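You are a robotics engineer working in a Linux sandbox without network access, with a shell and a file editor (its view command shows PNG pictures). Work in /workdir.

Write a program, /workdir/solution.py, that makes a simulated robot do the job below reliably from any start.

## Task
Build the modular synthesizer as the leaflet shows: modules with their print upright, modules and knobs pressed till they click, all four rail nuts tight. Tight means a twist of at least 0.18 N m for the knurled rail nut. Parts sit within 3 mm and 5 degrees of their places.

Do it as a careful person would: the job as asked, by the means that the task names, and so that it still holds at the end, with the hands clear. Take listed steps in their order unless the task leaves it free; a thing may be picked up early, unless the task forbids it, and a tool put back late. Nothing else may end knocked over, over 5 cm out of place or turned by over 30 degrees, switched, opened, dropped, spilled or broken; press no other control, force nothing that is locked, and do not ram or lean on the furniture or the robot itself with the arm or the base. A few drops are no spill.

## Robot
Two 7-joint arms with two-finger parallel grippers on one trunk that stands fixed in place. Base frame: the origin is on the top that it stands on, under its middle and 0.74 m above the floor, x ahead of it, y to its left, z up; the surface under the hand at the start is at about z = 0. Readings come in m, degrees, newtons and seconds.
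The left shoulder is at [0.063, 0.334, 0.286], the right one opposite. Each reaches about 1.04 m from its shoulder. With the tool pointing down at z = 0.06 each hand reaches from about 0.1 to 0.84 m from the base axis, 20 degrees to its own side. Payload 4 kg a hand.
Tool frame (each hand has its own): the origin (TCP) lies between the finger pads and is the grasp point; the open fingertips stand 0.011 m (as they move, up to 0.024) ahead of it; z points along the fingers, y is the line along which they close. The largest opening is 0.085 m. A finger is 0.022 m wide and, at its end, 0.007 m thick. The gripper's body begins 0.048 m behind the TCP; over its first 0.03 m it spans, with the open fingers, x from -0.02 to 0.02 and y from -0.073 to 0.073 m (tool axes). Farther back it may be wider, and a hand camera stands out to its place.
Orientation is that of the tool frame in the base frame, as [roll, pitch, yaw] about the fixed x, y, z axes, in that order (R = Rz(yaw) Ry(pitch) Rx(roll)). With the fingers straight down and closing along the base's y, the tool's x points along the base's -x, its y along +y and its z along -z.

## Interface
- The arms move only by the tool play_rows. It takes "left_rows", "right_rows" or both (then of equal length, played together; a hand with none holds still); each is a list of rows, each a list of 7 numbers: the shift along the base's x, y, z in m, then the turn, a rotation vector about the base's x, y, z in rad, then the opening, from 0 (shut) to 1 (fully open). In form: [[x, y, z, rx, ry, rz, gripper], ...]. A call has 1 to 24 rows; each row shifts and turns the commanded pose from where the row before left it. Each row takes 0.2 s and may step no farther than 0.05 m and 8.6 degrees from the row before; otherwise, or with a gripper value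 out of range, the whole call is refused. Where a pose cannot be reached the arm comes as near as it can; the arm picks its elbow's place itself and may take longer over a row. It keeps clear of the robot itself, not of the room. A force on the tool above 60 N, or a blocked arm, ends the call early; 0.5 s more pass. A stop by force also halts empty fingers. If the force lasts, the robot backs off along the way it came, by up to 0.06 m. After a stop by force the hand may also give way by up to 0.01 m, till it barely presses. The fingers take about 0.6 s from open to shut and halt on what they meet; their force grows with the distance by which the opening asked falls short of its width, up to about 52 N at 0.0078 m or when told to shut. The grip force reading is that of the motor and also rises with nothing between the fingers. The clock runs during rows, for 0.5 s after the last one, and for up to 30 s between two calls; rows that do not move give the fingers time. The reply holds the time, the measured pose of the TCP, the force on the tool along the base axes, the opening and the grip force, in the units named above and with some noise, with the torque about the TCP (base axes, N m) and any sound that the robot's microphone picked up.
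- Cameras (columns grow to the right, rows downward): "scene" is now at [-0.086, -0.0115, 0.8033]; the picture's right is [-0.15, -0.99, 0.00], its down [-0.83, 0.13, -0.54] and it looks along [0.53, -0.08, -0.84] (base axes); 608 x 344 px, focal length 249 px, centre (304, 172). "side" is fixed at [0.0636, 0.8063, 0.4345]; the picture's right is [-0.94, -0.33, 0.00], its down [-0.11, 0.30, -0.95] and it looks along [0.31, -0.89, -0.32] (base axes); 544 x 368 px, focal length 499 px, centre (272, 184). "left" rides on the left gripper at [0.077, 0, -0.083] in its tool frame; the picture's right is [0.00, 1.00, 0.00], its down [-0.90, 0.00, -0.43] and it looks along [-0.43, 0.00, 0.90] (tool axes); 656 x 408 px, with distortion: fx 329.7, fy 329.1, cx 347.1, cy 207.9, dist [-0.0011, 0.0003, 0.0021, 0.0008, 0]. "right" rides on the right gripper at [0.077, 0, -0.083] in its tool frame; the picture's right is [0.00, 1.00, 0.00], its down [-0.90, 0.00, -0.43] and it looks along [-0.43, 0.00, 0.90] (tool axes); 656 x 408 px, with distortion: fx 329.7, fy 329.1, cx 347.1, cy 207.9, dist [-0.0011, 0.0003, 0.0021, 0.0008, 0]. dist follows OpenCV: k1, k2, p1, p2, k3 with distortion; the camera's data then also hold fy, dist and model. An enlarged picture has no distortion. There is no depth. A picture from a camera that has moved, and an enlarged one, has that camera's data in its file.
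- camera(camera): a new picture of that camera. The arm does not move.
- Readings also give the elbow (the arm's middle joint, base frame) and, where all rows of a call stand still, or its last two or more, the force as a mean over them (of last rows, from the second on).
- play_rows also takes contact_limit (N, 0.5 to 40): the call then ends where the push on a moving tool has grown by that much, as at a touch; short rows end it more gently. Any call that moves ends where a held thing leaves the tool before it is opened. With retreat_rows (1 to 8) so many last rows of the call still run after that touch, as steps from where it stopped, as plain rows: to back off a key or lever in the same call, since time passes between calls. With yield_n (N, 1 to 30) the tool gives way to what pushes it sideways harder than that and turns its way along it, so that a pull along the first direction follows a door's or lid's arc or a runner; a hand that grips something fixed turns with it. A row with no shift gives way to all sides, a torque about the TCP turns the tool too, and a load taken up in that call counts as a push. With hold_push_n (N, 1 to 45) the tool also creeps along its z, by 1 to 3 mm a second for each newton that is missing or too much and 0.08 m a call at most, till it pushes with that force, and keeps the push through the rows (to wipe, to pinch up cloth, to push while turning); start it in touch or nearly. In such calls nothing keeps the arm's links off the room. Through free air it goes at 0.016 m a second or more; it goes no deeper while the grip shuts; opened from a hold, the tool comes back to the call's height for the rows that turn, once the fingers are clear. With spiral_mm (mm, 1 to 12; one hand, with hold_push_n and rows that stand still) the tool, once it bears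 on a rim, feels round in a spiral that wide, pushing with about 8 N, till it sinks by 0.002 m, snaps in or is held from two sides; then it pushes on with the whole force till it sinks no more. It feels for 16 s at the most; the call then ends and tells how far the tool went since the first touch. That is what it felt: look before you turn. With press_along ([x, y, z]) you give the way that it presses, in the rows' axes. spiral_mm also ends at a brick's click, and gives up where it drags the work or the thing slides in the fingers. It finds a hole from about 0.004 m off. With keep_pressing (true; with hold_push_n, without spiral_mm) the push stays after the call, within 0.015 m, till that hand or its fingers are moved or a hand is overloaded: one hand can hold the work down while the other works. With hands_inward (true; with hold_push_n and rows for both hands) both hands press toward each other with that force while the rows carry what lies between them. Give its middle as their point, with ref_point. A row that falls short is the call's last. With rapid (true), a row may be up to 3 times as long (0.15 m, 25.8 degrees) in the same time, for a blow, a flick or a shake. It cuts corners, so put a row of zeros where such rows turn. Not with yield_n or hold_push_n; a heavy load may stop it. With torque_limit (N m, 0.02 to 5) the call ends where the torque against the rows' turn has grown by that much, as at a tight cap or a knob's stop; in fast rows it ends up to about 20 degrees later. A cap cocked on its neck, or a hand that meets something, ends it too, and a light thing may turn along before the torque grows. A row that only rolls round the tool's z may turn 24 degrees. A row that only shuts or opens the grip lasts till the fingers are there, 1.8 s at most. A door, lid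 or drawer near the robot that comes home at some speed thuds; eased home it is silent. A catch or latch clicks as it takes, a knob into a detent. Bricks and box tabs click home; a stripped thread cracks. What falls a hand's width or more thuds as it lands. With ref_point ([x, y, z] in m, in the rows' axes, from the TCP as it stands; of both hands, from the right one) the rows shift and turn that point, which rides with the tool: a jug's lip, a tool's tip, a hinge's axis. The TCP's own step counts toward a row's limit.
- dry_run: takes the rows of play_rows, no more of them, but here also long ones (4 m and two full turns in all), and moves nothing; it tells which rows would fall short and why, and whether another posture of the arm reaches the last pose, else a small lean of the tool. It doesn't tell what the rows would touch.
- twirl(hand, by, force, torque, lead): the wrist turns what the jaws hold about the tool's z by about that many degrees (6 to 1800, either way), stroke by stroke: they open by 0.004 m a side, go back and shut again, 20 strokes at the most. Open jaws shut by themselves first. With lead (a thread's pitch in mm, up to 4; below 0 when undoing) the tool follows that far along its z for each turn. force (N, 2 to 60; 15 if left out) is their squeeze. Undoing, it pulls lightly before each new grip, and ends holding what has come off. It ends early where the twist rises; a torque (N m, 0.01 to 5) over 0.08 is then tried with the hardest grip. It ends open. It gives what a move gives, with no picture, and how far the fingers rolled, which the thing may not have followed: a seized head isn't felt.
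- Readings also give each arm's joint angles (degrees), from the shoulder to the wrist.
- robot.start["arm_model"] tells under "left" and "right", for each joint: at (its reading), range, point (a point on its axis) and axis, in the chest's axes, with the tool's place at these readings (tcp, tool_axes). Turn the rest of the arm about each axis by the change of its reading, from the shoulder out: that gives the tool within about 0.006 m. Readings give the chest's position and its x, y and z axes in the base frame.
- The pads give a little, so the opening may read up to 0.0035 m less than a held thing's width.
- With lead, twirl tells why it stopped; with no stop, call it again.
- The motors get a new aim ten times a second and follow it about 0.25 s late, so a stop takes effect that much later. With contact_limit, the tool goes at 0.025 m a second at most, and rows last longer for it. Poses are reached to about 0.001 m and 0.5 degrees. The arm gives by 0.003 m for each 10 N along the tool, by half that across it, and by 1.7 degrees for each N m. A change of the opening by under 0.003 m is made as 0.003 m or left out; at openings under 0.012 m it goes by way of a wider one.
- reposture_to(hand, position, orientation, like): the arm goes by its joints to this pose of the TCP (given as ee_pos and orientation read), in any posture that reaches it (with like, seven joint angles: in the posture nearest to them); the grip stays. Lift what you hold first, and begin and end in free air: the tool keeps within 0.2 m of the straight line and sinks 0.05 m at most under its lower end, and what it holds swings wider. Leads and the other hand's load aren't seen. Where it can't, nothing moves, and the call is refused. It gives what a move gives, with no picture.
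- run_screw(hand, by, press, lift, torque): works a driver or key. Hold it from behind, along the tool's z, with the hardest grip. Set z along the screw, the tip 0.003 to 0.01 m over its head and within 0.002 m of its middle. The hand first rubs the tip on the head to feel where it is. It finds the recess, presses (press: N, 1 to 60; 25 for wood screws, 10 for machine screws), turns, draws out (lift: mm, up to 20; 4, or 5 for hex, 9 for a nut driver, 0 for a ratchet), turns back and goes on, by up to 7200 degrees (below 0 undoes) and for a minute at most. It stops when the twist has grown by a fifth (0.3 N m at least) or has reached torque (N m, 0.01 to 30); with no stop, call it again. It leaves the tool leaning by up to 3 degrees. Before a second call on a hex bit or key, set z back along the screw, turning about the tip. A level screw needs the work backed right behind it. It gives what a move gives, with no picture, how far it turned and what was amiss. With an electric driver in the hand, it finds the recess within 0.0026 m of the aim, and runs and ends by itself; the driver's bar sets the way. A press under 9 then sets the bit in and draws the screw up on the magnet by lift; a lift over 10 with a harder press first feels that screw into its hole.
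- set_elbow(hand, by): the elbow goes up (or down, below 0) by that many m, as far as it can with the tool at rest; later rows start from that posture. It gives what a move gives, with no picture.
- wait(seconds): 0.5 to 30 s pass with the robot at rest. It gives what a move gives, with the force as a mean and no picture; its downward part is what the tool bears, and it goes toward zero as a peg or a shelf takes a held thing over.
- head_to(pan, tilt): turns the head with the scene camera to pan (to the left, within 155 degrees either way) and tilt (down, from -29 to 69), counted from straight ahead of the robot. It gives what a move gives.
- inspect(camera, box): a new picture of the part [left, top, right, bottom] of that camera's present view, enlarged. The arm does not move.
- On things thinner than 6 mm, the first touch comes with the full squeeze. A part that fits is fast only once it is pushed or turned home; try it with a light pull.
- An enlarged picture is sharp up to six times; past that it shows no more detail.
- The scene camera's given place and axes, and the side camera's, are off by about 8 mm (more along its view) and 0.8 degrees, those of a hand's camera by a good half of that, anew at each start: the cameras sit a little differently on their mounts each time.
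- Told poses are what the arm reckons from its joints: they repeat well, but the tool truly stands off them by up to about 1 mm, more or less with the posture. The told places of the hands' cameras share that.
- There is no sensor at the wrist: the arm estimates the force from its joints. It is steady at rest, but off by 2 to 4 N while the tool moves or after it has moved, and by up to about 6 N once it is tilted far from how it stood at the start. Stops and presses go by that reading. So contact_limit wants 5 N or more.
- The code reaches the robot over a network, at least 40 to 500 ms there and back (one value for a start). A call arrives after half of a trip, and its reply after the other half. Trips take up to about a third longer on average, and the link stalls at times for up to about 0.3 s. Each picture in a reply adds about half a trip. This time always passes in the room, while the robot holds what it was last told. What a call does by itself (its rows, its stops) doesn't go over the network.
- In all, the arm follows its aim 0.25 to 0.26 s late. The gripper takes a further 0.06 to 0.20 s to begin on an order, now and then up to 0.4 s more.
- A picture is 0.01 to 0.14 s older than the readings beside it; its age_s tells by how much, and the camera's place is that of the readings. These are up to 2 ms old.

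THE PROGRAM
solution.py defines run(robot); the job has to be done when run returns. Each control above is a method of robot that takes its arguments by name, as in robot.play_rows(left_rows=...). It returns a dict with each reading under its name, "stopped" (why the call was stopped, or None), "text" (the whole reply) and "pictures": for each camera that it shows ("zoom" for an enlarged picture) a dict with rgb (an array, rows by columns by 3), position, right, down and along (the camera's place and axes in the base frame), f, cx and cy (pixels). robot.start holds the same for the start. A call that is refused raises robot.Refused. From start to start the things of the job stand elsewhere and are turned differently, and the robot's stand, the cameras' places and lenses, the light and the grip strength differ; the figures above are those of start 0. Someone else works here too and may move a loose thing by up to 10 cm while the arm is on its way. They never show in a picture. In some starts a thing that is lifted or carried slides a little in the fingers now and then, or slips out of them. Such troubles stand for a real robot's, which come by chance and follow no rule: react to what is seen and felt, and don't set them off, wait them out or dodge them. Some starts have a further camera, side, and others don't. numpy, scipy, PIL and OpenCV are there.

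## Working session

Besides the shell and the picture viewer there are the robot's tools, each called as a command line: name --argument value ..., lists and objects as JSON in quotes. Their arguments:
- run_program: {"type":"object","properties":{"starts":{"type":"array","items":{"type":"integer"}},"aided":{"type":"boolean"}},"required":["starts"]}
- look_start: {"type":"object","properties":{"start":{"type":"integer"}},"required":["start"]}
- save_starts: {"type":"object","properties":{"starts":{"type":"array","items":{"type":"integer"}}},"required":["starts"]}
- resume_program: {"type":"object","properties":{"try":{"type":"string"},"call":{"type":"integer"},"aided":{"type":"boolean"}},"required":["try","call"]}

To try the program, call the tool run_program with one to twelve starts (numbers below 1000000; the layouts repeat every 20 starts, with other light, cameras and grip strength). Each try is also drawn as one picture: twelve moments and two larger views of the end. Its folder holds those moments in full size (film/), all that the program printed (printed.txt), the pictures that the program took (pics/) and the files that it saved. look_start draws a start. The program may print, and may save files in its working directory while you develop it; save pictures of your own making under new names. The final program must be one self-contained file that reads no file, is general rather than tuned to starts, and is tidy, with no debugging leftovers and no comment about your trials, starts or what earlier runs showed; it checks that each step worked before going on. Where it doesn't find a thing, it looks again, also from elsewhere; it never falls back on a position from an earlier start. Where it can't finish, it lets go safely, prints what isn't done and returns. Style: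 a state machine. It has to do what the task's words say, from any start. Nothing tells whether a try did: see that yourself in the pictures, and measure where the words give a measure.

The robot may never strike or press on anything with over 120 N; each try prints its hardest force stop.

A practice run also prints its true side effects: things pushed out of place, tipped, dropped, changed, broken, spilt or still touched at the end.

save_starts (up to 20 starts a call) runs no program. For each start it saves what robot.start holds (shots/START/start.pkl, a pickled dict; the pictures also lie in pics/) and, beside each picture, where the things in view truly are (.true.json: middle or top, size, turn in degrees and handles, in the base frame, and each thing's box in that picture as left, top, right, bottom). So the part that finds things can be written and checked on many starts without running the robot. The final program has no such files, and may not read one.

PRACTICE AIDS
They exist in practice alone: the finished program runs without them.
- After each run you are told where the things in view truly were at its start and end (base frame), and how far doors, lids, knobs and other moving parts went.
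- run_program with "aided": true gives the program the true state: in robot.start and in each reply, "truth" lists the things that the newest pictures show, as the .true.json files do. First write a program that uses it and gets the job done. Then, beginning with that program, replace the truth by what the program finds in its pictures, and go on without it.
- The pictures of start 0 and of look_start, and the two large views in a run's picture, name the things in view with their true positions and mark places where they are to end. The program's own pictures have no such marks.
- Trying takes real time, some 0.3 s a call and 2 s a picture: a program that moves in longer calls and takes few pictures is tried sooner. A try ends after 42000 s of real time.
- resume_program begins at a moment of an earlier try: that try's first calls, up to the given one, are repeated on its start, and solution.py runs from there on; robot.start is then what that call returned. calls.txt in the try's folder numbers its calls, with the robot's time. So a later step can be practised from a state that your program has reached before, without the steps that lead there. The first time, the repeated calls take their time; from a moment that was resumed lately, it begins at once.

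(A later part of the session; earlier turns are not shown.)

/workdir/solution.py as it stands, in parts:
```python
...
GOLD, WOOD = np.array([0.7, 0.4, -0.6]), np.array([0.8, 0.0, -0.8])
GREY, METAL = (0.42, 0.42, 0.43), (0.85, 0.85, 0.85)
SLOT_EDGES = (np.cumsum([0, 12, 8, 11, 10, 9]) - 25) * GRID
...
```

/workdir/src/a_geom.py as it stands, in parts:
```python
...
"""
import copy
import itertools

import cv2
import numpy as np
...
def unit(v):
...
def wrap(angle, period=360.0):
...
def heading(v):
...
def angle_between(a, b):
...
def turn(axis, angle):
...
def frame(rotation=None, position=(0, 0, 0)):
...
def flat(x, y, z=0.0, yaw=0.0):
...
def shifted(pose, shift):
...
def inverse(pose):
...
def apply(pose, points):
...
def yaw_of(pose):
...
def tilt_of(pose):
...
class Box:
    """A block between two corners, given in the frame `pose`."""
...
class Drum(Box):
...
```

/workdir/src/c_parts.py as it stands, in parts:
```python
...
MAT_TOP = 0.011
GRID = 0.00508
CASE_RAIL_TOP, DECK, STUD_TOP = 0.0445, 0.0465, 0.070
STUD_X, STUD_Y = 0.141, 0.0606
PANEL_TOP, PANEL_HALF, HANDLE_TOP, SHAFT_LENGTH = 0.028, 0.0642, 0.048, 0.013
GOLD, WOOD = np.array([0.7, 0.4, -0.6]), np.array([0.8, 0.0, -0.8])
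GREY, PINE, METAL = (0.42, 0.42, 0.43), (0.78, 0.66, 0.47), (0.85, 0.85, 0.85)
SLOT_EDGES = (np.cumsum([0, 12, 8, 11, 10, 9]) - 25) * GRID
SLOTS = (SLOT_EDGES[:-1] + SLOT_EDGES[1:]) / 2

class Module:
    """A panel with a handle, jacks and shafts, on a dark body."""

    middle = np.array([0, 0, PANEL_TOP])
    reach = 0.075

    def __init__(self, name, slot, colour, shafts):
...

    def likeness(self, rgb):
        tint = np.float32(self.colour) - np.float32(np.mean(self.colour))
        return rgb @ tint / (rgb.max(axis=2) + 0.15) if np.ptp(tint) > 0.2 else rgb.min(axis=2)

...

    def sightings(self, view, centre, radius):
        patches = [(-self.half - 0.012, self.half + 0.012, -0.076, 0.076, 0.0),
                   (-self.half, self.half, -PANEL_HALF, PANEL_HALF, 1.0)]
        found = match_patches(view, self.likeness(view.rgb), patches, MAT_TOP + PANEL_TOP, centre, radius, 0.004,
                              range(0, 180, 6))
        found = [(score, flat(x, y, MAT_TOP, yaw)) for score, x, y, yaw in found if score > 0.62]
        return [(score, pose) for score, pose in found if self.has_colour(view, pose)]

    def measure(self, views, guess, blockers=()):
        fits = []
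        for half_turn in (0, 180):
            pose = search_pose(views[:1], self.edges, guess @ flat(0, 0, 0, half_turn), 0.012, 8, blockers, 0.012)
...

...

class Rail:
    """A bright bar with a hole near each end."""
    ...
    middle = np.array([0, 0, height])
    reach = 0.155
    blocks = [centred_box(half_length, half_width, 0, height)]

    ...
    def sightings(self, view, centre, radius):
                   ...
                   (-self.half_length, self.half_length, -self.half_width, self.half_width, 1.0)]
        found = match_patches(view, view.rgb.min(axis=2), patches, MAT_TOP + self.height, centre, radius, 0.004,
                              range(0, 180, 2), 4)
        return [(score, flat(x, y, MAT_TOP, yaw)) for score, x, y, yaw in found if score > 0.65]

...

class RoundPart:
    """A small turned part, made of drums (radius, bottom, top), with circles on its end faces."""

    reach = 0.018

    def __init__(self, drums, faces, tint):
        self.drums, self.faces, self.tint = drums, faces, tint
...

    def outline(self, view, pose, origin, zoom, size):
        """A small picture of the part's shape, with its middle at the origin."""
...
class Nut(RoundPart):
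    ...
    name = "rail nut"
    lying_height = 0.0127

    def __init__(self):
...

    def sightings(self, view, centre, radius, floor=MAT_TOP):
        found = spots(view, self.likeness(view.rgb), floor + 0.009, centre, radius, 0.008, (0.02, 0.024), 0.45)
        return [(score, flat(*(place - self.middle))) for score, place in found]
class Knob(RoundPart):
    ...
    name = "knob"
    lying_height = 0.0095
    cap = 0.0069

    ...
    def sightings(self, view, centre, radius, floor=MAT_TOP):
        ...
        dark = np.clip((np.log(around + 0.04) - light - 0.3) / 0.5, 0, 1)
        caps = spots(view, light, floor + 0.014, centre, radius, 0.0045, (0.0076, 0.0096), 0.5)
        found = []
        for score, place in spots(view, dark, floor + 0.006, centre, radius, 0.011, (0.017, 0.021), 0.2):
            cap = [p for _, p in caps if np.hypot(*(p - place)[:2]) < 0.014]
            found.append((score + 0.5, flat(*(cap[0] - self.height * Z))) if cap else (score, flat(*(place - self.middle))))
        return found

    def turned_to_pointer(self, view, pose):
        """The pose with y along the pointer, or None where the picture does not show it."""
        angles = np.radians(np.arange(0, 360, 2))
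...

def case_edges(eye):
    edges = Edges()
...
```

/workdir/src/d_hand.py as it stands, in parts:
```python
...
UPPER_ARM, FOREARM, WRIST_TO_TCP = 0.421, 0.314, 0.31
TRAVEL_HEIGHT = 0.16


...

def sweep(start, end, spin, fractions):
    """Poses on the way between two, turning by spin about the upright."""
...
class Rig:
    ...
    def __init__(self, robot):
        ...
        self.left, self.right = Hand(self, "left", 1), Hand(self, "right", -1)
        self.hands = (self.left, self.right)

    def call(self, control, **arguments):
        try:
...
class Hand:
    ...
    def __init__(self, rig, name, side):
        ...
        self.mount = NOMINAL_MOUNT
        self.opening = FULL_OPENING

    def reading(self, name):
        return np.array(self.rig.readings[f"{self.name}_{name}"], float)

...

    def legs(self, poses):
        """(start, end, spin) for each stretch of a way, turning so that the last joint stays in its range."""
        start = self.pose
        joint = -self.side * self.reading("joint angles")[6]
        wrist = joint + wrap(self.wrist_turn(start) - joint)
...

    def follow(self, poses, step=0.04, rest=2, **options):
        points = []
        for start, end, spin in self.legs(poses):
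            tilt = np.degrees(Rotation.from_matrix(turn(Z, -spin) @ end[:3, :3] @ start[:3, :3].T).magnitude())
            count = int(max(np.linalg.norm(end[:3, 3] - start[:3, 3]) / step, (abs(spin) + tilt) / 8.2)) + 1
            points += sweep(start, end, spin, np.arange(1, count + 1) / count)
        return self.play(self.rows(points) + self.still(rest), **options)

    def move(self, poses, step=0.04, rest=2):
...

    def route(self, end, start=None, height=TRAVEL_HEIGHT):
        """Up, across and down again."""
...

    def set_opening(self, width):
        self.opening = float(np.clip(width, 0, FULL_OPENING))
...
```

View /workdir/w/b.png

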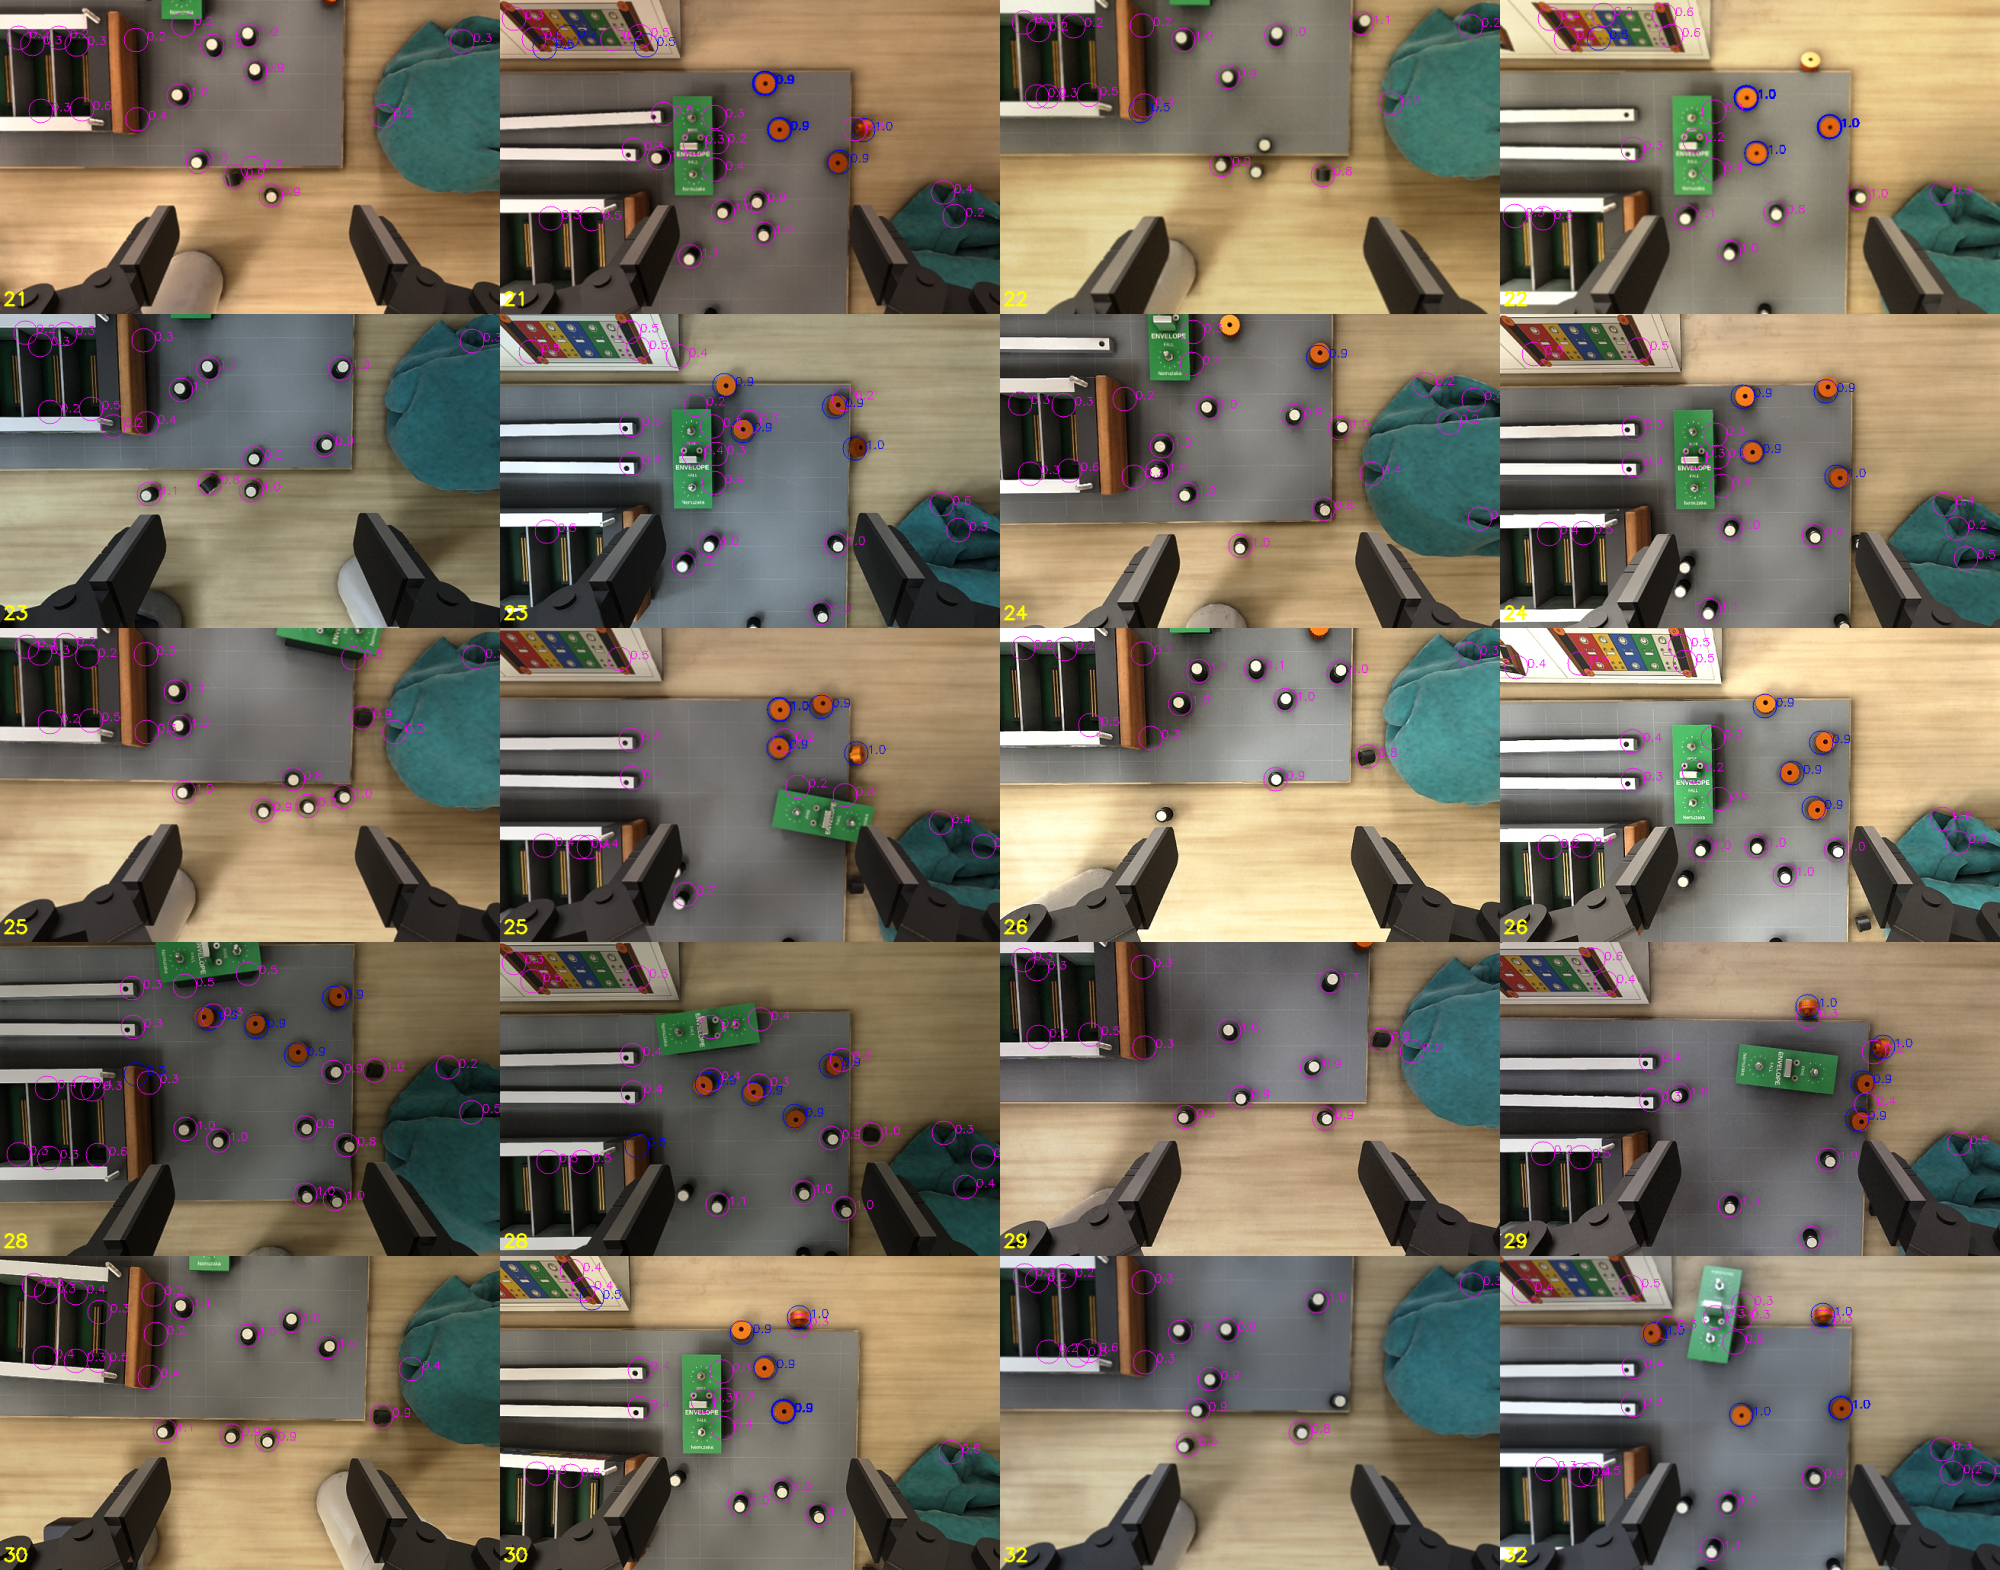

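```bash
cd /workdir && python - <<'E'
s=open('src/c_parts.py').read()
a=s.index("        caps = spots(view, light"); b=s.index("    def turned_to_pointer")
s=s[:a]+'''        caps = spots(view, light, floor + 0.014, centre, radius, 0.0045, (0.0076, 0.0096), 0.5)
        blots = spots(view, dark, floor + 0.006, centre, radius, 0.011, (0.017, 0.021), 0.2)
        found = [(0.85 * score, flat(*(place - self.middle))) for score, place in blots if score > 0.45]
        for score, place in caps:
            blot = max([0] + [s for s, p in blots if np.hypot(*(p - place)[:2]) < 0.014])
            found.append((0.45 + 0.2 * score + 0.5 * blot, flat(*(place - self.height * Z))))
        return found

'''+s[b:]

# holds and per-part data
s=s.replace('''class Module:
    """A panel with a handle, jacks and shafts, on a dark body."""

    middle = np.array([0, 0, PANEL_TOP])
    reach = 0.075
''','''class Hold:
    """A way to pinch a part at one of its points: `grip` is the tool's pose in the part's frame.

    The fingers close along `closing` and lean about it; the point lies `depth` behind their tips and
    `across` from their middle. Only a straight hold is used to fit a part.
    """

    def __init__(self, point, closing, width, room, depth, lean=0.0, across=0.0, cost=0.0, straight=True):
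        ahead = turn(closing, lean) @ -Z
        side = np.cross(closing, ahead)
        self.point, self.width, self.opening, self.cost = np.array(point, float), width, width + room, cost
        self.straight = straight and lean == 0
        self.grip = frame(np.array([side, closing, ahead]).T,
                          self.point + ahead * (depth - fingertip(width)) - side * across)


class Part:
    """What all parts have in common."""

    symmetry = (0,)
    settles = 0
    lying_height = None
    swing = 0
    count = 1

    def shape(self, spacing=0.008):
        return np.vstack([block.surface(spacing) for block in self.blocks])

    def refine(self, view, pose, blockers=(), reach=0.006):
        """The pose in one more picture, where it is nearly known."""
        pose = search_pose([view], self.edges, pose, reach, self.swing, blockers)
        pivot = frame(None, apply(pose, self.middle))
        return fit_about([view], self.edges, pose, pivot, (0.003, 0.003, 0.001, 1, 1, 1 + self.swing), blockers,
                         (0.002, 0.001, 0.0006))


class Module(Part):
    """A panel with a handle, jacks and shafts, on a dark body."""

    middle = np.array([0, 0, PANEL_TOP])
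    reach, swing, distance = 0.075, 3, 0.27
''')
s=s.replace('''    def likeness(self, rgb):
        tint =''','''    def holds(self, pose):
        point = (0, 0, PANEL_TOP + 0.013)
        return [Hold(point, sign * axis, width, 0.014, 0.008 - abs(lean) / 8000, lean, 0, cost, straight=cost == 0)
                for axis, width, cost in ((Y, 0.0075, 0), (X, 0.022, 1.5)) for sign in (1, -1)
                for lean in (0, -10, 10, -20, 20, -30, 30)]

    def likeness(self, rgb):
        tint =''')
s=s.replace('''    def sightings(self, view, centre, radius):
        patches = [(-self.half - 0.012''','''    def sightings(self, view, centre, radius, floor=MAT_TOP):
        patches = [(-self.half - 0.012''')
s=s.replace('''patches, MAT_TOP + PANEL_TOP, centre, radius, 0.004,
                              range(0, 180, 6))
        found = [(score, flat(x, y, MAT_TOP, yaw))''','''patches, floor + PANEL_TOP, centre, radius, 0.004,
                              range(0, 180, 6))
        found = [(score, flat(x, y, floor, yaw))''')
s=s.replace('''    def measure(self, views, guess, blockers=()):
        fits = []
        for half_turn''','''    def measure(self, views, guess, blockers=(), floors=()):
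        fits = []
        for half_turn''')
s=s.replace('''class Rail:''','''class Rail(Part):''').replace('''    reach = 0.155
''','''    reach, swing, distance = 0.155, 1, 0.3
    symmetry, count = (0, 180), 2
''')
s=s.replace('''    def sightings(self, view, centre, radius):
        patches = [(-0.163''','''    def holds(self, pose):
        """Best held where one hole lies under the camera."""
        holds = [Hold((x, 0, self.height / 2), sign * Y, 2 * self.half_width, 0.011, 0.0035)
                 for x in (-0.074, -0.024, 0.024, 0.074) for sign in (1, -1)]
        for hold in holds:
            hold.straight = hold.point @ hold.grip[:3, 0] > 0.07
            hold.cost = 0 if hold.straight else 10 * abs(hold.point[0])
        return holds

    def sightings(self, view, centre, radius, floor=MAT_TOP):
        patches = [(-0.163''')
s=s.replace("patches, MAT_TOP + self.height, centre","patches, floor + self.height, centre").replace("return [(score, flat(x, y, MAT_TOP, yaw)) for score, x, y, yaw in found if score > 0.65]","return [(score, flat(x, y, floor, yaw)) for score, x, y, yaw in found if score > 0.65]")
s=s.replace('''    def measure(self, views, guess, blockers=()):
        pose = search''','''    def measure(self, views, guess, blockers=(), floors=()):
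        pose = search''')
s=s.replace('''class RoundPart:''','''class RoundPart(Part):''').replace('''    reach = 0.018

''','''    reach, distance = 0.018, 0.22
    symmetry = tuple(range(0, 360, 10))

''')
s=s.replace('''    def outline(self, view, pose, origin''','''    def holds(self, pose):
        point, room = self.pinch_height * Z, 0.009
        if tilt_of(pose) < 4 or tilt_of(pose) > 176:
            closings, step, offsets = circle(0, 0, 0, 1, ANY, 36).points, 12, (0,)
        else:
            level = pose[:3, :3].T @ unit(np.cross(pose[:3, 2], Z))
            closings, step, offsets = (level, -level), 6, (0, -0.003, 0.003, -0.006, 0.006)
        holds = []
        for closing, lean in itertools.product(closings, range(-180, 180, step)):
            ahead = pose[:3, :3] @ turn(closing, lean) @ -Z
            if angle_between(ahead, -Z) < (38 if len(offsets) == 1 else 62):
                depths = (self.pinch_depth, 0.005, 0.0035)
                holds += [Hold(point, closing, self.width, room, depth, lean, across, 120 * abs(across) + 1.5 * rank,
                               straight=abs(across) < 0.004 and rank < 2)
                          for rank, depth in enumerate(depths) for across in offsets]
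        return holds

    def outline(self, view, pose, origin''')
s=s.replace('''    lying_height = 0.0127
''','''    count, settles, lying_height = 4, 18, 0.0127
    width, pinch_height, pinch_depth = 0.0256, 0.01, 0.007
''').replace('''    lying_height = 0.0095
''','''    count, settles, lying_height = 8, 27, 0.0095
    width, pinch_height, pinch_depth = 0.0194, 0.0115, 0.007
''')
a=s.index("def case_edges(eye):")
open('w/case_old.py','w').write(s[a:])
s=s[:a]+'''class Place:
    """Where a part belongs, in the case's frame."""

    def __init__(self, part, pose, label):
        self.part, self.pose, self.label, self.filled = part, pose, label, False


class Case:
    """The case with the parts that are fitted so far. Its places are listed in the leaflet's order."""

    half_length, half_width = 0.166, 0.072

    def __init__(self):
        self.pose = np.eye(4)
        seat = DECK - PANEL_TOP
        self.places = [Place(module, flat(SLOTS[module.slot], 0, seat), module.name) for module in MODULES]
        sides = ((-1, "lower"), (1, "upper"))
        self.places += [Place(RAIL, flat(0, side * STUD_Y, DECK), f"{name} rail") for side, name in sides]
        self.places += [Place(NUT, flat(end * STUD_X, side * STUD_Y, DECK + RAIL.height), f"{name} {hand} rail nut")
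                        for side, name in sides for end, hand in ((-1, "left"), (1, "right"))]
        self.places += [Place(KNOB, flat(SLOTS[module.slot], y, DECK + KNOB_GAP),
                              f"{'upper' if y > 0 else 'lower'} knob of the {module.name}")
                        for module in MODULES for y in module.shafts]
        self.own_blocks = [centred_box(0.0012, 0.052, 0, 0.0424, x) for x in SLOT_EDGES[1:-1]]
        self.own_edges = Edges()
        for side in (-1, 1):
            self.own_blocks += [centred_box(0.127, 0.0083, 0, CASE_RAIL_TOP, y=side * STUD_Y),
                                centred_box(0.0127, 0.069, 0, DECK, x=side * 0.1398),
                                centred_box(0.0066, self.half_width, 0, 0.0457, x=side * 0.1594)]
            self.own_blocks += [Drum(0.003, DECK, STUD_TOP, flat(side * STUD_X, y)) for y in (-STUD_Y, STUD_Y)]
            inner, outer = sorted((side * 0.0522, side * 0.0691))
            self.own_edges += rectangle(-0.1271, 0.1271, inner, outer, CASE_RAIL_TOP, BRIGHT, 0.005)
            self.own_edges += line((side * 0.1525, -0.055, 0.0457), (side * 0.1525, 0.055, 0.0457), -side * X, WOOD, 0.005)
            for x in SLOT_EDGES[1:-1] + side * 0.0018:
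                self.own_edges += line((x, -0.05, 0.0424), (x, 0.05, 0.0424), side * X, BRIGHT, 0.008)
            for x in SLOTS + side * 0.0032:
                self.own_edges += line((x, -0.028, 0.0182), (x, 0.028, 0.0182), side * X, GOLD, 0.008)

    def open_places(self, part=None):
        return [place for place in self.places if not place.filled and part in (None, place.part)]

    def fitted_blocks(self):
        return [block.moved(place.pose) for place in self.places if place.filled for block in place.part.blocks]

    def blocks(self):
        """All of its blocks, in the base frame."""
        body = centred_box(self.half_length, self.half_width, 0, 0.0424)
        return [block.moved(self.pose) for block in [body] + self.own_blocks + self.fitted_blocks()]

    def edges(self, eye):
        edges = self.own_edges
        for place in self.places[:len(MODULES)]:
            if place.filled:
                edges += place.part.edges(apply(inverse(place.pose), eye)).moved(place.pose)
        for block in self.fitted_blocks():
            edges = edges[~block.hides(eye, edges.points)]
        return edges

    def patches(self):
        """The case from above, as coloured rectangles (x0, x1, y0, y1, colour)."""
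        patches = [(-0.174, 0.174, -0.08, 0.08, GREY), (-0.166, 0.166, -0.072, 0.072, (0.7, 0.42, 0.22)),
                   (-0.153, 0.153, -0.072, 0.072, (0.22, 0.21, 0.22)), (-0.127, 0.127, -0.069, 0.069, METAL),
                   (-0.127, 0.127, -0.052, 0.052, (0.08, 0.15, 0.1))]
        patches += [(x - 0.002, x + 0.002, -0.052, 0.052, (0.5, 0.5, 0.5)) for x in SLOT_EDGES[1:-1]]
        for place in self.places:
            x, y = place.pose[:2, 3]
            if place.filled and place.part in MODULES:
                patches.append((x - place.part.half, x + place.part.half, -PANEL_HALF, PANEL_HALF, place.part.colour))
            elif place.filled and place.part is RAIL:
                patches.append((-RAIL.half_length, RAIL.half_length, y - RAIL.half_width, y + RAIL.half_width, METAL))
        return patches

    def spot(self, view, centre, radius, cell=0.004):
        """Its rough pose in a picture, both ways round."""
        found = match_patches(view, view.rgb, self.patches(), MAT_TOP + CASE_RAIL_TOP, centre, radius, cell,
                              range(0, 360, 4), 1)
        return [flat(x, y, MAT_TOP, yaw + half_turn) for _, x, y, yaw in found for half_turn in (0, 180)]

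    def refine(self, view, pose, blockers=(), reach=0.005, swing=0.7):
        pose = search_pose([view], self.edges, pose, reach, swing, blockers)
        return fit_pose([view], self.edges, pose, (0.003, 0.003, 0.001, 0.15, 0.15, 1), blockers)
'''
s=s.replace("PANEL_TOP, PANEL_HALF, HANDLE_TOP, SHAFT_LENGTH = 0.028, 0.0642, 0.048, 0.013","PANEL_TOP, PANEL_HALF, HANDLE_TOP, SHAFT_LENGTH, KNOB_GAP = 0.028, 0.0642, 0.048, 0.013, 0.0014")
s=s.replace("GREY, PINE, METAL = (0.42, 0.42, 0.43), (0.78, 0.66, 0.47), (0.85, 0.85, 0.85)","GREY, METAL = (0.42, 0.42, 0.43), (0.85, 0.85, 0.85)")
s=s.replace("GRID = 0.00508\n","").replace("- 25) * GRID","- 25) * 0.00508")
open('src/c_parts.py','w').write(s)

s=open('src/d_hand.py').read()
s=s.replace("TRAVEL_HEIGHT = 0.16\n","")
a=s.index("    def route(self"); b=s.index("    def set_opening")
s=s[:a]+'''    def settle(self, pose, tolerance=0.0004, angle=0.25):
        """Corrects in small steps what the joints' friction leaves over."""
        for _ in range(4):
            miss = inverse(pose) @ self.pose
            if np.linalg.norm(miss[:3, 3]) < tolerance and np.degrees(Rotation.from_matrix(miss[:3, :3]).magnitude()) < angle:
                return
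            self.move(sweep(self.pose, pose, 0, [0.6]), 0.01, 3)

    def shift(self, way, step=0.03, rest=1, **options):
        """Moves straight on from the last aim, without any correction."""
        count = int(np.linalg.norm(way) / step) + 1
        row = [float(v) for v in np.asarray(way) / count] + self.still(1)[0][3:]
        return self.play([row] * count + self.still(rest), **options)

    def push(self, force, way, rows=5, **options):
        return self.play(self.still(rows), hold_push_n=force, press_along=[float(v) for v in way], **options)

'''+s[b:]
s=s.replace('''def sweep(start, end, spin, fractions):''','''@functools.lru_cache(maxsize=None)
def tool_shape(opening, width):
    """Points on the fingers, the gripper's body, the camera and the wrist, while it opens or shuts."""
    reach = fingertip(width) - fingertip(opening)
    pads, backs, links = (finger_blocks(opening)[k::3] for k in range(3))
    points = [block.surface(spacing) + reach * Z for blocks, spacing in ((pads, 0.0045), (backs, 0.008), (links, 0.012))
              for block in blocks]
    points += [Box((-0.022, -0.07, -0.08), (0.022, 0.07, -0.048)).surface(0.012),
               Box((-0.04, -0.06, -0.15), (0.04, 0.06, -0.078)).surface(0.02),
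               Box((-0.066, -0.019, -0.036), (0.066, 0.019, 0.005), NOMINAL_MOUNT).surface(0.014)]
    points += [Drum(0.05, z - 0.06, z).surface(0) for z in (-0.15, -0.23, -0.3)]
    return np.vstack(points)


def sweep(start, end, spin, fractions):''')
s=s.replace('''    def legs(self, poses):
        """(start, end, spin) for each stretch of a way, turning so that the last joint stays in its range."""
        start = self.pose
''','''    def legs(self, poses):
        """(start, end, spin) for each stretch of a way, turning so that the last joint stays in its range."""
        start = self.pose
''')
s=s.replace('''    def follow(self, poses, step=0.04, rest=2, **options):
        points = []
        for start, end, spin in self.legs(poses):
            tilt = np.degrees(Rotation.from_matrix(turn(Z, -spin) @ end[:3, :3] @ start[:3, :3].T).magnitude())
            count = int(max(np.linalg.norm(end[:3, 3] - start[:3, 3]) / step, (abs(spin) + tilt) / 8.2)) + 1
            points += sweep(start, end, spin, np.arange(1, count + 1) / count)
        return self.play(self.rows(points) + self.still(rest), **options)
''','''    def steps(self, poses, step):
        points = []
        for start, end, spin in self.legs(poses):
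            tilt = np.degrees(Rotation.from_matrix(turn(Z, -spin) @ end[:3, :3] @ start[:3, :3].T).magnitude())
            count = int(max(np.linalg.norm(end[:3, 3] - start[:3, 3]) / step, (abs(spin) + tilt) / 8.2)) + 1
            points += sweep(start, end, spin, np.arange(1, count + 1) / count)
        return points

    def follow(self, poses, step=0.04, rest=2, **options):
        return self.play(self.rows(self.steps(poses, step)) + self.still(rest), **options)
''')
s=s.replace('''        self.opening = FULL_OPENING

    def reading''','''        self.opening = FULL_OPENING
        self.rest = frame(pointing(180 + 40 * side), (0.3, 0.52 * side, 0.28))

    def reading''')
open('src/d_hand.py','w').write(s)
s=open('src/a_geom.py').read()
s=s.replace("import copy\nimport itertools","import copy\nimport enum\nimport functools\nimport itertools")
open('src/a_geom.py','w').write(s)
E
git init -q . 2>/dev/null; printf 'runs\nshots\nw/*.png\npics\nstart0\n' > .gitignore; git add -A >/dev/null 2>&1; git -c user.name=a -c user.email=a@b commit -qm wip; rm -f src/e_calib.py
cat > src/e_bench.py <<'E'


# ---------------------------------------------------------------- what stands on the table

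MAT_HALF, MAT_GREY = (0.18, 0.45), (0.1768, 0.4465)
CLOTH_HEIGHT, LEAFLET_HEIGHT = 0.11, 0.32


class Relief:
    """A map of the height of things, to keep the tool clear of them."""

    CELL, CORNER, SHAPE = 0.002, np.array([-0.3, -1.2]), (650, 1200)

    def __init__(self, blocks=(), ground=None):
        height = np.zeros(self.SHAPE, np.float32)
        for corners in sorted((block.surface(1.0) for block in blocks), key=lambda points: points[:, 2].max()):
            cells = np.rint((corners[:, :2] - self.CORNER) / self.CELL).astype(np.int32)
            cv2.fillConvexPoly(height, cv2.convexHull(cells[:, ::-1]), float(corners[:, 2].max()))
        self.maps = {0: height if ground is None else np.maximum(height, ground)}

    @classmethod
    def cells(cls):
        return cls.CORNER + np.stack(np.indices(cls.SHAPE), axis=-1) * cls.CELL

    def height(self, points, margin=0):
        """The greatest height within so many cells of each point."""
        if margin not in self.maps:
            disc = cv2.getStructuringElement(cv2.MORPH_ELLIPSE, (2 * margin + 1,) * 2)
            self.maps[margin] = cv2.dilate(self.maps[0], disc)
        index = np.clip(np.rint((points[..., :2] - self.CORNER) / self.CELL).astype(int), 0, np.array(self.SHAPE) - 1)
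        return self.maps[margin][index[..., 0], index[..., 1]]

    def gap(self, points, margin=0):
        return float(np.min(points[..., 2] - self.height(points, margin)))

    def hides(self, eye, points, margin=0):
        line_of_sight = points[..., None, :] + (eye - points)[..., None, :] * np.linspace(0, 0.9, 90)[:, None]
        return np.any(self.height(line_of_sight, margin) > line_of_sight[..., 2] + 0.002, axis=-1)


class Thing:
    """A loose part; the score tells how sure its sighting is."""

    def __init__(self, part, pose, score):
        self.part, self.pose, self.score = part, pose, score
        self.failures = 0
        self.symmetry = part.symmetry

    @property
    def middle(self):
        return apply(self.pose, self.part.middle)

    def blocks(self):
        return [block.moved(self.pose) for block in self.part.blocks]

    def covers(self, point):
        return min(block.distance(point) for block in self.blocks()) < 0.004


def mat_edges(eye):
    return rectangle(-MAT_GREY[0], MAT_GREY[0], -MAT_GREY[1], MAT_GREY[1], 0, -WOOD, 0.008)


def cloth_mask(view):
    """Above zero where a picture shows the blue-green cloth, below zero where it shows something else."""
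    red, green, blue = np.moveaxis(cv2.GaussianBlur(view.rgb, (0, 0), 1), 2, 0)
    cloth = (np.minimum(green, blue) - red > 0.12 * green + 0.01) & (np.abs(green - blue) < 0.3 * np.maximum(green, blue))
    cloth = cv2.morphologyEx(np.uint8(cloth), cv2.MORPH_OPEN, np.ones((5, 5), np.uint8))
    return np.float32(cv2.morphologyEx(cloth, cv2.MORPH_CLOSE, np.ones((21, 21), np.uint8))) - 0.5


class Bench:
    """What is known of the table: the mat, the case, the loose parts and what else is in the way."""

    def __init__(self, shoulders):
        self.case = Case()
        self.mat = np.eye(4)
        self.loose = []
        self.mistaken = []
        self.columns = [Drum(0.055, 0, 0.35, flat(x, y)) for x, y in [(0, 0)] + [s[:2] for s in shoulders]]
        self.ground = None

    def place_mat(self, pose, views=()):
        """Sets the mat, with the leaflet that leans behind it and the cloth that the pictures show beside it."""
        self.mat = pose
        cells = Relief.cells()
        local = apply(inverse(pose), np.dstack([cells, 0 * cells[..., 0]]))
        behind = local[..., 0] - MAT_HALF[0] - 0.016
        leaflet = np.clip(behind / np.tan(np.radians(20)), 0, LEAFLET_HEIGHT) * (np.abs(local[..., 1]) < 0.28) * (behind < 0.25)
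        on_mat = np.all(np.abs(local[..., :2]) < MAT_HALF, axis=-1)
        cloth = self.carve(cells[::2, ::2], views) * (np.abs(local[::2, ::2, 1]) > MAT_HALF[1])
        self.ground = np.float32(np.maximum.reduce([leaflet, on_mat * MAT_TOP, cloth.repeat(2, axis=0).repeat(2, axis=1)]))

    @staticmethod
    def carve(cells, views):
        """The height up to which every picture of a place shows cloth there."""
        height = np.zeros(cells.shape[:2])
        masks = [cloth_mask(view) for view in views]
        for z in np.arange(0.01, CLOTH_HEIGHT + 0.001, 0.01) if views else ():
            points = np.dstack([cells, np.full(cells.shape[:2], z)])
            votes = np.array([view.sample(view.project(points), mask) for view, mask in zip(views, masks)])
            maybe = votes.max(axis=0) > 0
            votes = votes[:, maybe] * np.array([view.sees(points[maybe]) for view in views])
            maybe[maybe] = (votes.max(axis=0) > 0) & (votes.min(axis=0) >= 0)
            height[ndimage.binary_opening(maybe, iterations=3)] = z
        return height

    def fit_mat(self, views):
        blockers = self.case.blocks()
        pose = search_pose(views, mat_edges, self.mat, 0.13, 0, blockers)
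        pose = search_pose(views, mat_edges, pose, 0.012, 2, blockers)
        fit = fit_pose(views, mat_edges, pose, (0.005, 0.005, 0, 0, 0, 1), blockers, (0.005, 0.003))
        if fit.share < 0.25:
            raise Trouble("the mat's edges were not seen")
        self.place_mat(fit.pose, views)

    def relief(self, without=None, least_reach=0.0):
        blocks = self.columns + self.case.blocks()
        for thing in self.loose:
            if thing is not without and thing.part.reach > least_reach:
                blocks += thing.blocks()
        return Relief(blocks, self.ground)

    def over_case(self, point, margin=0.0):
        x, y, _ = np.abs(apply(inverse(self.case.pose), point))
        return x < self.case.half_length + margin and y < self.case.half_width + margin

    def floors(self, point):
        """The heights on which a part near that point may rest."""
        inside = np.min(MAT_HALF - np.abs(apply(inverse(self.mat), point)[:2]))
        floors = [z for z, there in ((0.0, inside < 0.02), (MAT_TOP, inside > -0.02)) if there]
        if self.over_case(point, 0.01):
            floors = floors * (not self.over_case(point, -0.015)) + [MAT_TOP + DECK]
        return floors

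    def things(self, part):
        return [thing for thing in self.loose if thing.part is part]

    def blockers(self, without=None):
        return self.case.blocks() + [b for thing in self.loose if thing is not without for b in thing.blocks()]

    def take_in(self, view):
        """Brings the loose parts up to date with a picture."""
        centre = view.on_plane(np.array([view.width, view.height]) / 2, MAT_TOP)[:2]
        radius = min(1.1 * (view.eye[2] - MAT_TOP), 0.42)
        parts = list(dict.fromkeys(place.part for place in self.case.open_places()))
        for part in parts:
            screen = self.relief(least_reach=part.reach * 1.001 if part.reach < 0.05 else 1.0)
            found = []
            for score, pose in part.sightings(view, centre, radius):
                middle = apply(pose, part.middle)
                floor = self.floors(middle)[0] if len(self.floors(middle)) == 1 else MAT_TOP
                if floor < MAT_TOP:
                    pose = shifted(pose, (middle - view.eye) * (floor - MAT_TOP) / (middle - view.eye)[2])
                if not screen.hides(view.eye, apply(pose, part.middle), 1):
                    found.append(Thing(part, pose, score))
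            self.merge(part, found, lambda point: view.sees(point + circle(0, 0, 0, 0.03, ANY, 8).points).all()
                       and not screen.hides(view.eye, point, 4))

    def merge(self, part, found, in_sight):
        """Matches sightings with known things, and keeps as many as may be there."""
        unseen, seen = self.things(part), []
        for new in sorted(found, key=lambda thing: -thing.score):
            if any(other.covers(new.middle) for other in seen + self.mistaken if other.part is part):
                continue
            if part is KNOB and any(nut.covers(new.middle) for nut in self.things(NUT)):
                continue
            old = next((thing for thing in unseen if thing.covers(new.middle)), None)
            if old is None:
                self.loose.append(new)
            else:
                unseen.remove(old)
                if old.score <= 1.5 and new.score > 0.9 * old.score:
                    old.pose = new.pose
                old.score = max(old.score, new.score)
            seen.append(old or new)
        for thing in unseen:
            if in_sight(thing.middle):
                thing.score = min(thing.score, 1.0) * 0.6
        room = len(self.case.open_places(part)) + (part.reach < 0.05)
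        for thing in sorted(self.things(part), key=lambda thing: -thing.score)[room:]:
            self.loose.remove(thing)
E
cat > src/f_plan.py <<'E'


# ---------------------------------------------------------------- planning

HOVER = 0.03


def lean_of(pose):
    """As in `pointing`."""
    return float(np.degrees(np.arctan2(pose[2, 0], -pose[2, 2])))


def way_up(pose):
    """The way nearest to upright along which the open fingers leave what lies between them."""
    return unit(Z - pose[:3, 1] * pose[2, 1])


class Plan:
    """Which hand takes a thing, how, and whether it goes straight to the case."""

    def __init__(self, hand, hold, cost, direct):
        self.hand, self.hold, self.cost, self.direct = hand, hold, cost, direct


class Planner:
    """Chooses holds, places to set things down, places to look from, and ways between them."""

    def __init__(self, rig, bench):
        self.rig, self.bench = rig, bench

    def ease(self, hand, pose):
        """As the hand's own ease, also a little higher up and clear of the other arm at rest."""
        other = self.rig.other(hand)
        arm = np.linspace(other.shoulder[:2], other.rest[:2, 3], 6)
        tool = pose[:2, 3] - np.outer((0, 0.15, WRIST_TO_TCP), pose[:2, 2])
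        apart = np.linalg.norm(arm[:, None] - tool, axis=-1).min()
        return min(hand.ease(pose), hand.ease(shifted(pose, 0.07 * Z)), (apart - 0.15) / 0.08)

    def strain(self, hand, pose, shape, relief):
        """What a pose of the tool costs in reach and in clearance; infinite where it cannot be taken."""
        points = apply(pose, shape)
        gap = relief.gap(points)
        if gap < 0.0007:
            return np.inf
        ease = self.ease(hand, pose)
        if ease < 0.1:
            return np.inf
        crowding = sum(cost * (relief.gap(points, margin) < 0.0007) for margin, cost in ((1, 5), (2, 2), (4, 0.7)))
        return 4 * (1 - ease) ** 2 + crowding + 0.5 * (gap < 0.002) + abs(lean_of(pose)) / 25

    # fitting and setting down

    def delivery(self, hand, part, symmetry, grip, hold, relief, place=None):
        """The best (cost, place, goal) to which this hand can bring a part that it holds so."""
        case = self.bench.case
        shape = tool_shape(hold.width + RELEASE, hold.width)
        best = (np.inf, None, None)
        for rank, place in enumerate([place] if place else case.open_places(part)):
            for angle in symmetry:
                goal = case.pose @ place.pose @ flat(0, 0, 0, angle)
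                tool = goal @ grip
                askew = abs(wrap(tool_yaw(tool) - yaw_of(case.pose) - 90, 180))
                if part.reach < 0.05 and askew > 21:
                    continue
                cost = 0.05 * rank + (askew / 25) ** 2 * (part.reach < 0.05)
                if part is NUT:
                    cost += abs(hand.wrist_turn(tool)) / 180
                if cost < best[0]:
                    best = min(best, (cost + self.strain(hand, tool, shape, relief), place, goal), key=lambda b: b[0])
            if best[0] < 0.05 * rank + 0.8:
                break
        return best

    def fitting_holds(self, thing, relief):
        """The (hand, hold) with which the thing could be fitted, if it stood upright."""
        holds = [hold for hold in thing.part.holds(np.eye(4)) if hold.straight and hold.cost == 0]
        if len(thing.symmetry) > 2:
            return [(hand, hold) for hand in self.rig.hands for hold in holds[::6]
                    if self.delivery(hand, thing.part, thing.symmetry, holds[0].grip, hold, relief)[0] < 6]
        return [(hand, hold) for hand in self.rig.hands for hold in holds
                if self.delivery(hand, thing.part, thing.symmetry, hold.grip, hold, relief)[0] < 6]

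    def postures(self, part, grip, hold):
        """How a held part can be set on the mat: (cost, lean of the tool, its height, whether the part lies)."""
        axis = grip[2, :3]
        upright = float(np.degrees(np.arctan2(axis[0], -axis[2])))
        options = [(rest / 9, upright - np.sign(upright) * rest, False)
                   for rest in range(0, part.settles + 1, 9) if rest == 0 or abs(upright) > rest + 25]
        if part.lying_height and abs(upright) > 40:
            options.append((12, upright - np.sign(upright) * 90, True))
        postures = []
        for cost, lean, lies in options:
            if -40 <= lean <= 62:
                tool = frame(pointing(0, lean))
                part_depth = -apply(tool @ inverse(grip), part.shape())[:, 2].min()
                drop = max(0.0, 0.0012 - apply(tool, tool_shape(hold.opening, hold.width))[:, 2].min() - part_depth)
                if drop < 0.004:
                    postures.append((cost + 700 * drop + abs(lean) / 25, lean, MAT_TOP + part_depth + drop, lies))
        return sorted(postures)

    def staging(self, hand, thing, grip, hold, relief, takers, start):
        """The best (cost, pose of the tool) for setting a held thing down so that the next hold is better."""
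        part, case = thing.part, self.bench.case
        shape, body = tool_shape(hold.opening, hold.width), part.shape()
        ticks = [np.arange(-half + 0.03, half - 0.029, 0.02) for half in MAT_HALF]
        spots = apply(self.bench.mat, np.stack(np.meshgrid(*ticks, 0), axis=-1).reshape(-1, 3))
        spots = spots[relief.height(spots, 12) < MAT_TOP + 0.001]
        goal = (case.pose @ case.open_places(part)[0].pose)[:3, 3]
        detours = 2 * np.linalg.norm(spots - start, axis=1) + np.linalg.norm(spots - goal, axis=1)
        if part.reach < 0.05:
            detours += sum(cost * (relief.height(spots, margin) > MAT_TOP + 0.001) for margin, cost in ((18, 1.5), (26, 0.5)))
        best = (np.inf, None)
        for (cost, lean, height, lies), index in itertools.product(self.postures(part, grip, hold), np.argsort(detours)):
            if cost + detours[index] >= best[0]:
                continue
            for yaw in range(0, 360, 15):
                tool = frame(pointing(yaw, lean))
                tool[:3, 3] = [*(spots[index] - apply(tool @ inverse(grip), part.middle))[:2], height]
                total = cost + detours[index] + abs(wrap(yaw - tool_yaw(hand.pose))) / 720
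                if total >= best[0] or hand.ease(tool) < 0.1:
                    continue
                placed = tool @ inverse(grip)
                outline = apply(placed, body)
                if relief.height(outline, 4).max() > MAT_TOP + 0.001 or relief.height(outline).min() < MAT_TOP - 0.001:
                    continue
                total += self.strain(hand, tool, shape, relief) - abs(lean) / 25
                if total < best[0]:
                    total += self.righting(part, placed, relief) if lies else self.retaking(placed, takers)
                    best = min(best, (total, tool), key=lambda b: b[0])
            if best[0] < cost + detours[index] + 0.4:
                break
        return best

    def retaking(self, pose, takers):
        """What it costs to take a part that stands there with a hold that fits it."""
        upright = frame(Rotation.align_vectors([Z], [pose[:3, 2]])[0].as_matrix() @ pose[:3, :3], pose[:3, 3])
        ease = max([-1] + [self.ease(hand, upright @ hold.grip) for hand, hold in takers])
        return 4 * (1 - ease) ** 2 if ease > 0.2 else np.inf

    def righting(self, part, pose, relief):
        """What it costs to take a part that lies there from its top's side, so as to stand it up."""
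        closing = pose[:3, :3].T @ unit(np.cross(pose[:3, 2], Z))
        holds = [Hold(part.pinch_height * Z, sign * closing, part.width, 0.009, 0.0035, lean)
                 for sign in (1, -1) for lean in (-68, 68)]
        tool = next(pose @ hold.grip for hold in holds if -30 < lean_of(pose @ hold.grip) < 0)
        return min(self.strain(hand, tool, tool_shape(holds[0].opening, part.width), relief) for hand in self.rig.hands)

    def grasp(self, thing, shunned=()):
        """The best plan for a thing, or None."""
        part, relief = thing.part, self.bench.relief(without=thing)
        grasps = []
        for hold in part.holds(thing.pose):
            tool = thing.pose @ hold.grip
            for hand in self.rig.hands:
                if -40 <= lean_of(tool) <= 62 and hand.ease(tool) > 0.1:
                    cost = hold.cost + self.strain(hand, tool, tool_shape(hold.opening, hold.width), relief)
                    cost += 0.6 * (hand is not self.rig.working) + abs(wrap(tool_yaw(tool) - tool_yaw(hand.pose))) / 500
                    cost += 4 * sum(hand is h and angle_between(tool[:3, 0] - tool[:3, 2], p[:3, 0] - p[:3, 2]) < 15
                                    for h, p in shunned)
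                    grasps += [(cost, hand, hold)] if cost < np.inf else []
        grasps.sort(key=lambda grasp: grasp[0])
        best = Plan(None, None, np.inf, False)
        for cost, hand, hold in grasps:
            if hold.straight and cost < best.cost:
                cost += self.delivery(hand, part, thing.symmetry, hold.grip, hold, relief)[0]
                best = min(best, Plan(hand, hold, cost, True), key=lambda plan: plan.cost)
        if best.cost > RESTAGE:
            takers, tried = self.fitting_holds(thing, relief), collections.Counter()
            bounds = [(cost + RESTAGE + min([np.inf] + [p[0] for p in self.postures(part, hold.grip, hold)]), cost, hand, hold)
                      for cost, hand, hold in grasps if cost + RESTAGE < best.cost]
            for bound, cost, hand, hold in sorted(bounds, key=lambda entry: entry[0]):
                if bound < best.cost - 0.5 and tried[hand] < 5:
                    tried[hand] += 1
                    cost += RESTAGE + self.staging(hand, thing, hold.grip, hold, relief, takers, thing.middle)[0]
                    best = min(best, Plan(hand, hold, cost, False), key=lambda plan: plan.cost)
        return best if best.hand else None

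    # looking and moving

    def stations(self, thing, hands, shunned=()):
        """(hand, pose) from which a thing shows well, the best first."""
        part, relief, screen = thing.part, self.bench.relief(), self.bench.relief(without=thing)
        outline = apply(thing.pose, part.shape(0.05))
        outline = outline[outline[:, 2] > np.median(outline[:, 2]) - 0.001]
        options = []
        for hand, yaw, lean in itertools.product(hands, range(0, 360, 30), (0, 15, 30, -12)):
            if part is RAIL:
                yaw = yaw_of(thing.pose) + 90 + (yaw + 60) // 180 * 180 + wrap(yaw, 180) / 6
            pose = hand.camera_at(thing.middle, part.distance, pointing(yaw, lean), (0.53, 0.36))
            ease = self.ease(hand, pose)
            if ease > 0.1 and relief.gap(apply(pose, tool_shape(FULL_OPENING, FULL_OPENING)), 5) > 0.012:
                eye = (pose @ hand.mount)[:3, 3]
                cost = (2 * (1 - ease) + 8 * screen.hides(eye, outline).mean() + abs(lean - 8) / 40
                        + abs(wrap(yaw - tool_yaw(hand.pose))) / 300 + 0.6 * (hand is not self.rig.working)
                        + 1.5 * np.linalg.norm(pose[:2, 3] - hand.shoulder[:2])
                        + 3 * sum(np.linalg.norm(eye - other) < 0.06 for other in shunned))
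                options.append((cost, hand, pose))
        return [option[1:] for option in sorted(options, key=lambda option: option[0])]

    @staticmethod
    def within_reach(hand, pose):
        """The pose, drawn toward or away from the shoulder till the arm holds it with ease."""
        way = unit((pose[:3, 3] - hand.shoulder) * [1, 1, 0])
        for shift in sorted(np.arange(-0.3, 0.3, 0.01), key=abs):
            if hand.ease(shifted(pose, shift * way)) > 0.3:
                return shifted(pose, shift * way)
        return pose

    @staticmethod
    def arc(hand, start, end, radii):
        """Poses on a curve round the shoulder, with the wrist between two distances from it."""
        (_, _, spin), = hand.legs([end]) if np.allclose(start, hand.pose) else hand.legs([start, end])[1:]
        wrists = [pose[:3, 3] - WRIST_TO_TCP * pose[:3, 2] - hand.shoulder for pose in (start, end)]
        swing = wrap(heading(wrists[1]) - heading(wrists[0]))
        shares = np.linspace(0, 1, int(abs(swing) / 25) + 2)
        poses = sweep(start, end, spin, shares)
        for share, pose in zip(shares, poses):
            radius = np.clip(np.interp(share, (0, 1), [np.hypot(*wrist[:2]) for wrist in wrists]), *radii)
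            wrist = hand.shoulder + radius * turn(Z, heading(wrists[0]) + share * swing)[:, 0]
            pose[:2, 3] = (wrist + WRIST_TO_TCP * pose[:3, 2])[:2]
        return poses

    def routes(self, hand, end, load, without=None):
        """Ways to a pose, no higher than the things under the tool and its load ask; the best first."""
        relief, start = self.bench.relief(without), hand.pose
        shape = np.vstack([tool_shape(round(hand.width, 3), round(hand.width, 3)), load])
        options = []
        for radii in (None, (0.33, 0.6), (0.33, 0.47), (0.33, 0.36)):
            corners = [start] + (self.arc(hand, start, end, radii) if radii else []) + [end]
            height = max(pose[2, 3] + 0.014 - relief.gap(apply(pose, shape), 5) for pose in [start] + hand.steps(corners, 0.012))
            way = [shifted(pose, Z * max(0.0, height - pose[2, 3])) for pose in corners] + [end]
            way = [pose for pose, last in zip(way, [start] + way) if not np.allclose(pose, last, atol=2e-4)] or [end]
            steps = hand.steps(way, 0.04)
            ease = min([hand.ease(pose) for pose in steps[1:-1]] + [1])
            if height < 0.42:
                options.append((len(steps) + 60 * max(0.0, height - max(start[2, 3], end[2, 3])) + 200 * max(0.0, 0.08 - ease), way))
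            if ease > 0.08 and height < 0.2:
                break
        return [way for _, way in sorted(options, key=lambda option: option[0])]
E
python - <<'E'
import re
s=open('/workdir/src/a_geom.py').read().replace("import copy\n","import collections\nimport copy\n"); open('/workdir/src/a_geom.py','w').write(s)
s=open('/workdir/src/f_plan.py').read().replace("HOVER = 0.03\n","HOVER, RELEASE = 0.03, 0.007\nRESTAGE = 6.0\n"); open('/workdir/src/f_plan.py','w').write(s)
s=open('/workdir/src/d_hand.py').read().replace("        self.hands = (self.left, self.right)\n","        self.hands = (self.left, self.right)\n        self.working = None\n"); open('/workdir/src/d_hand.py','w').write(s)
E
git add -A; git -c user.name=a -c user.email=a@b commit -qm wip2
```

```text
bash: git: command not found
bash: git: command not found
bash: git: command not found
```

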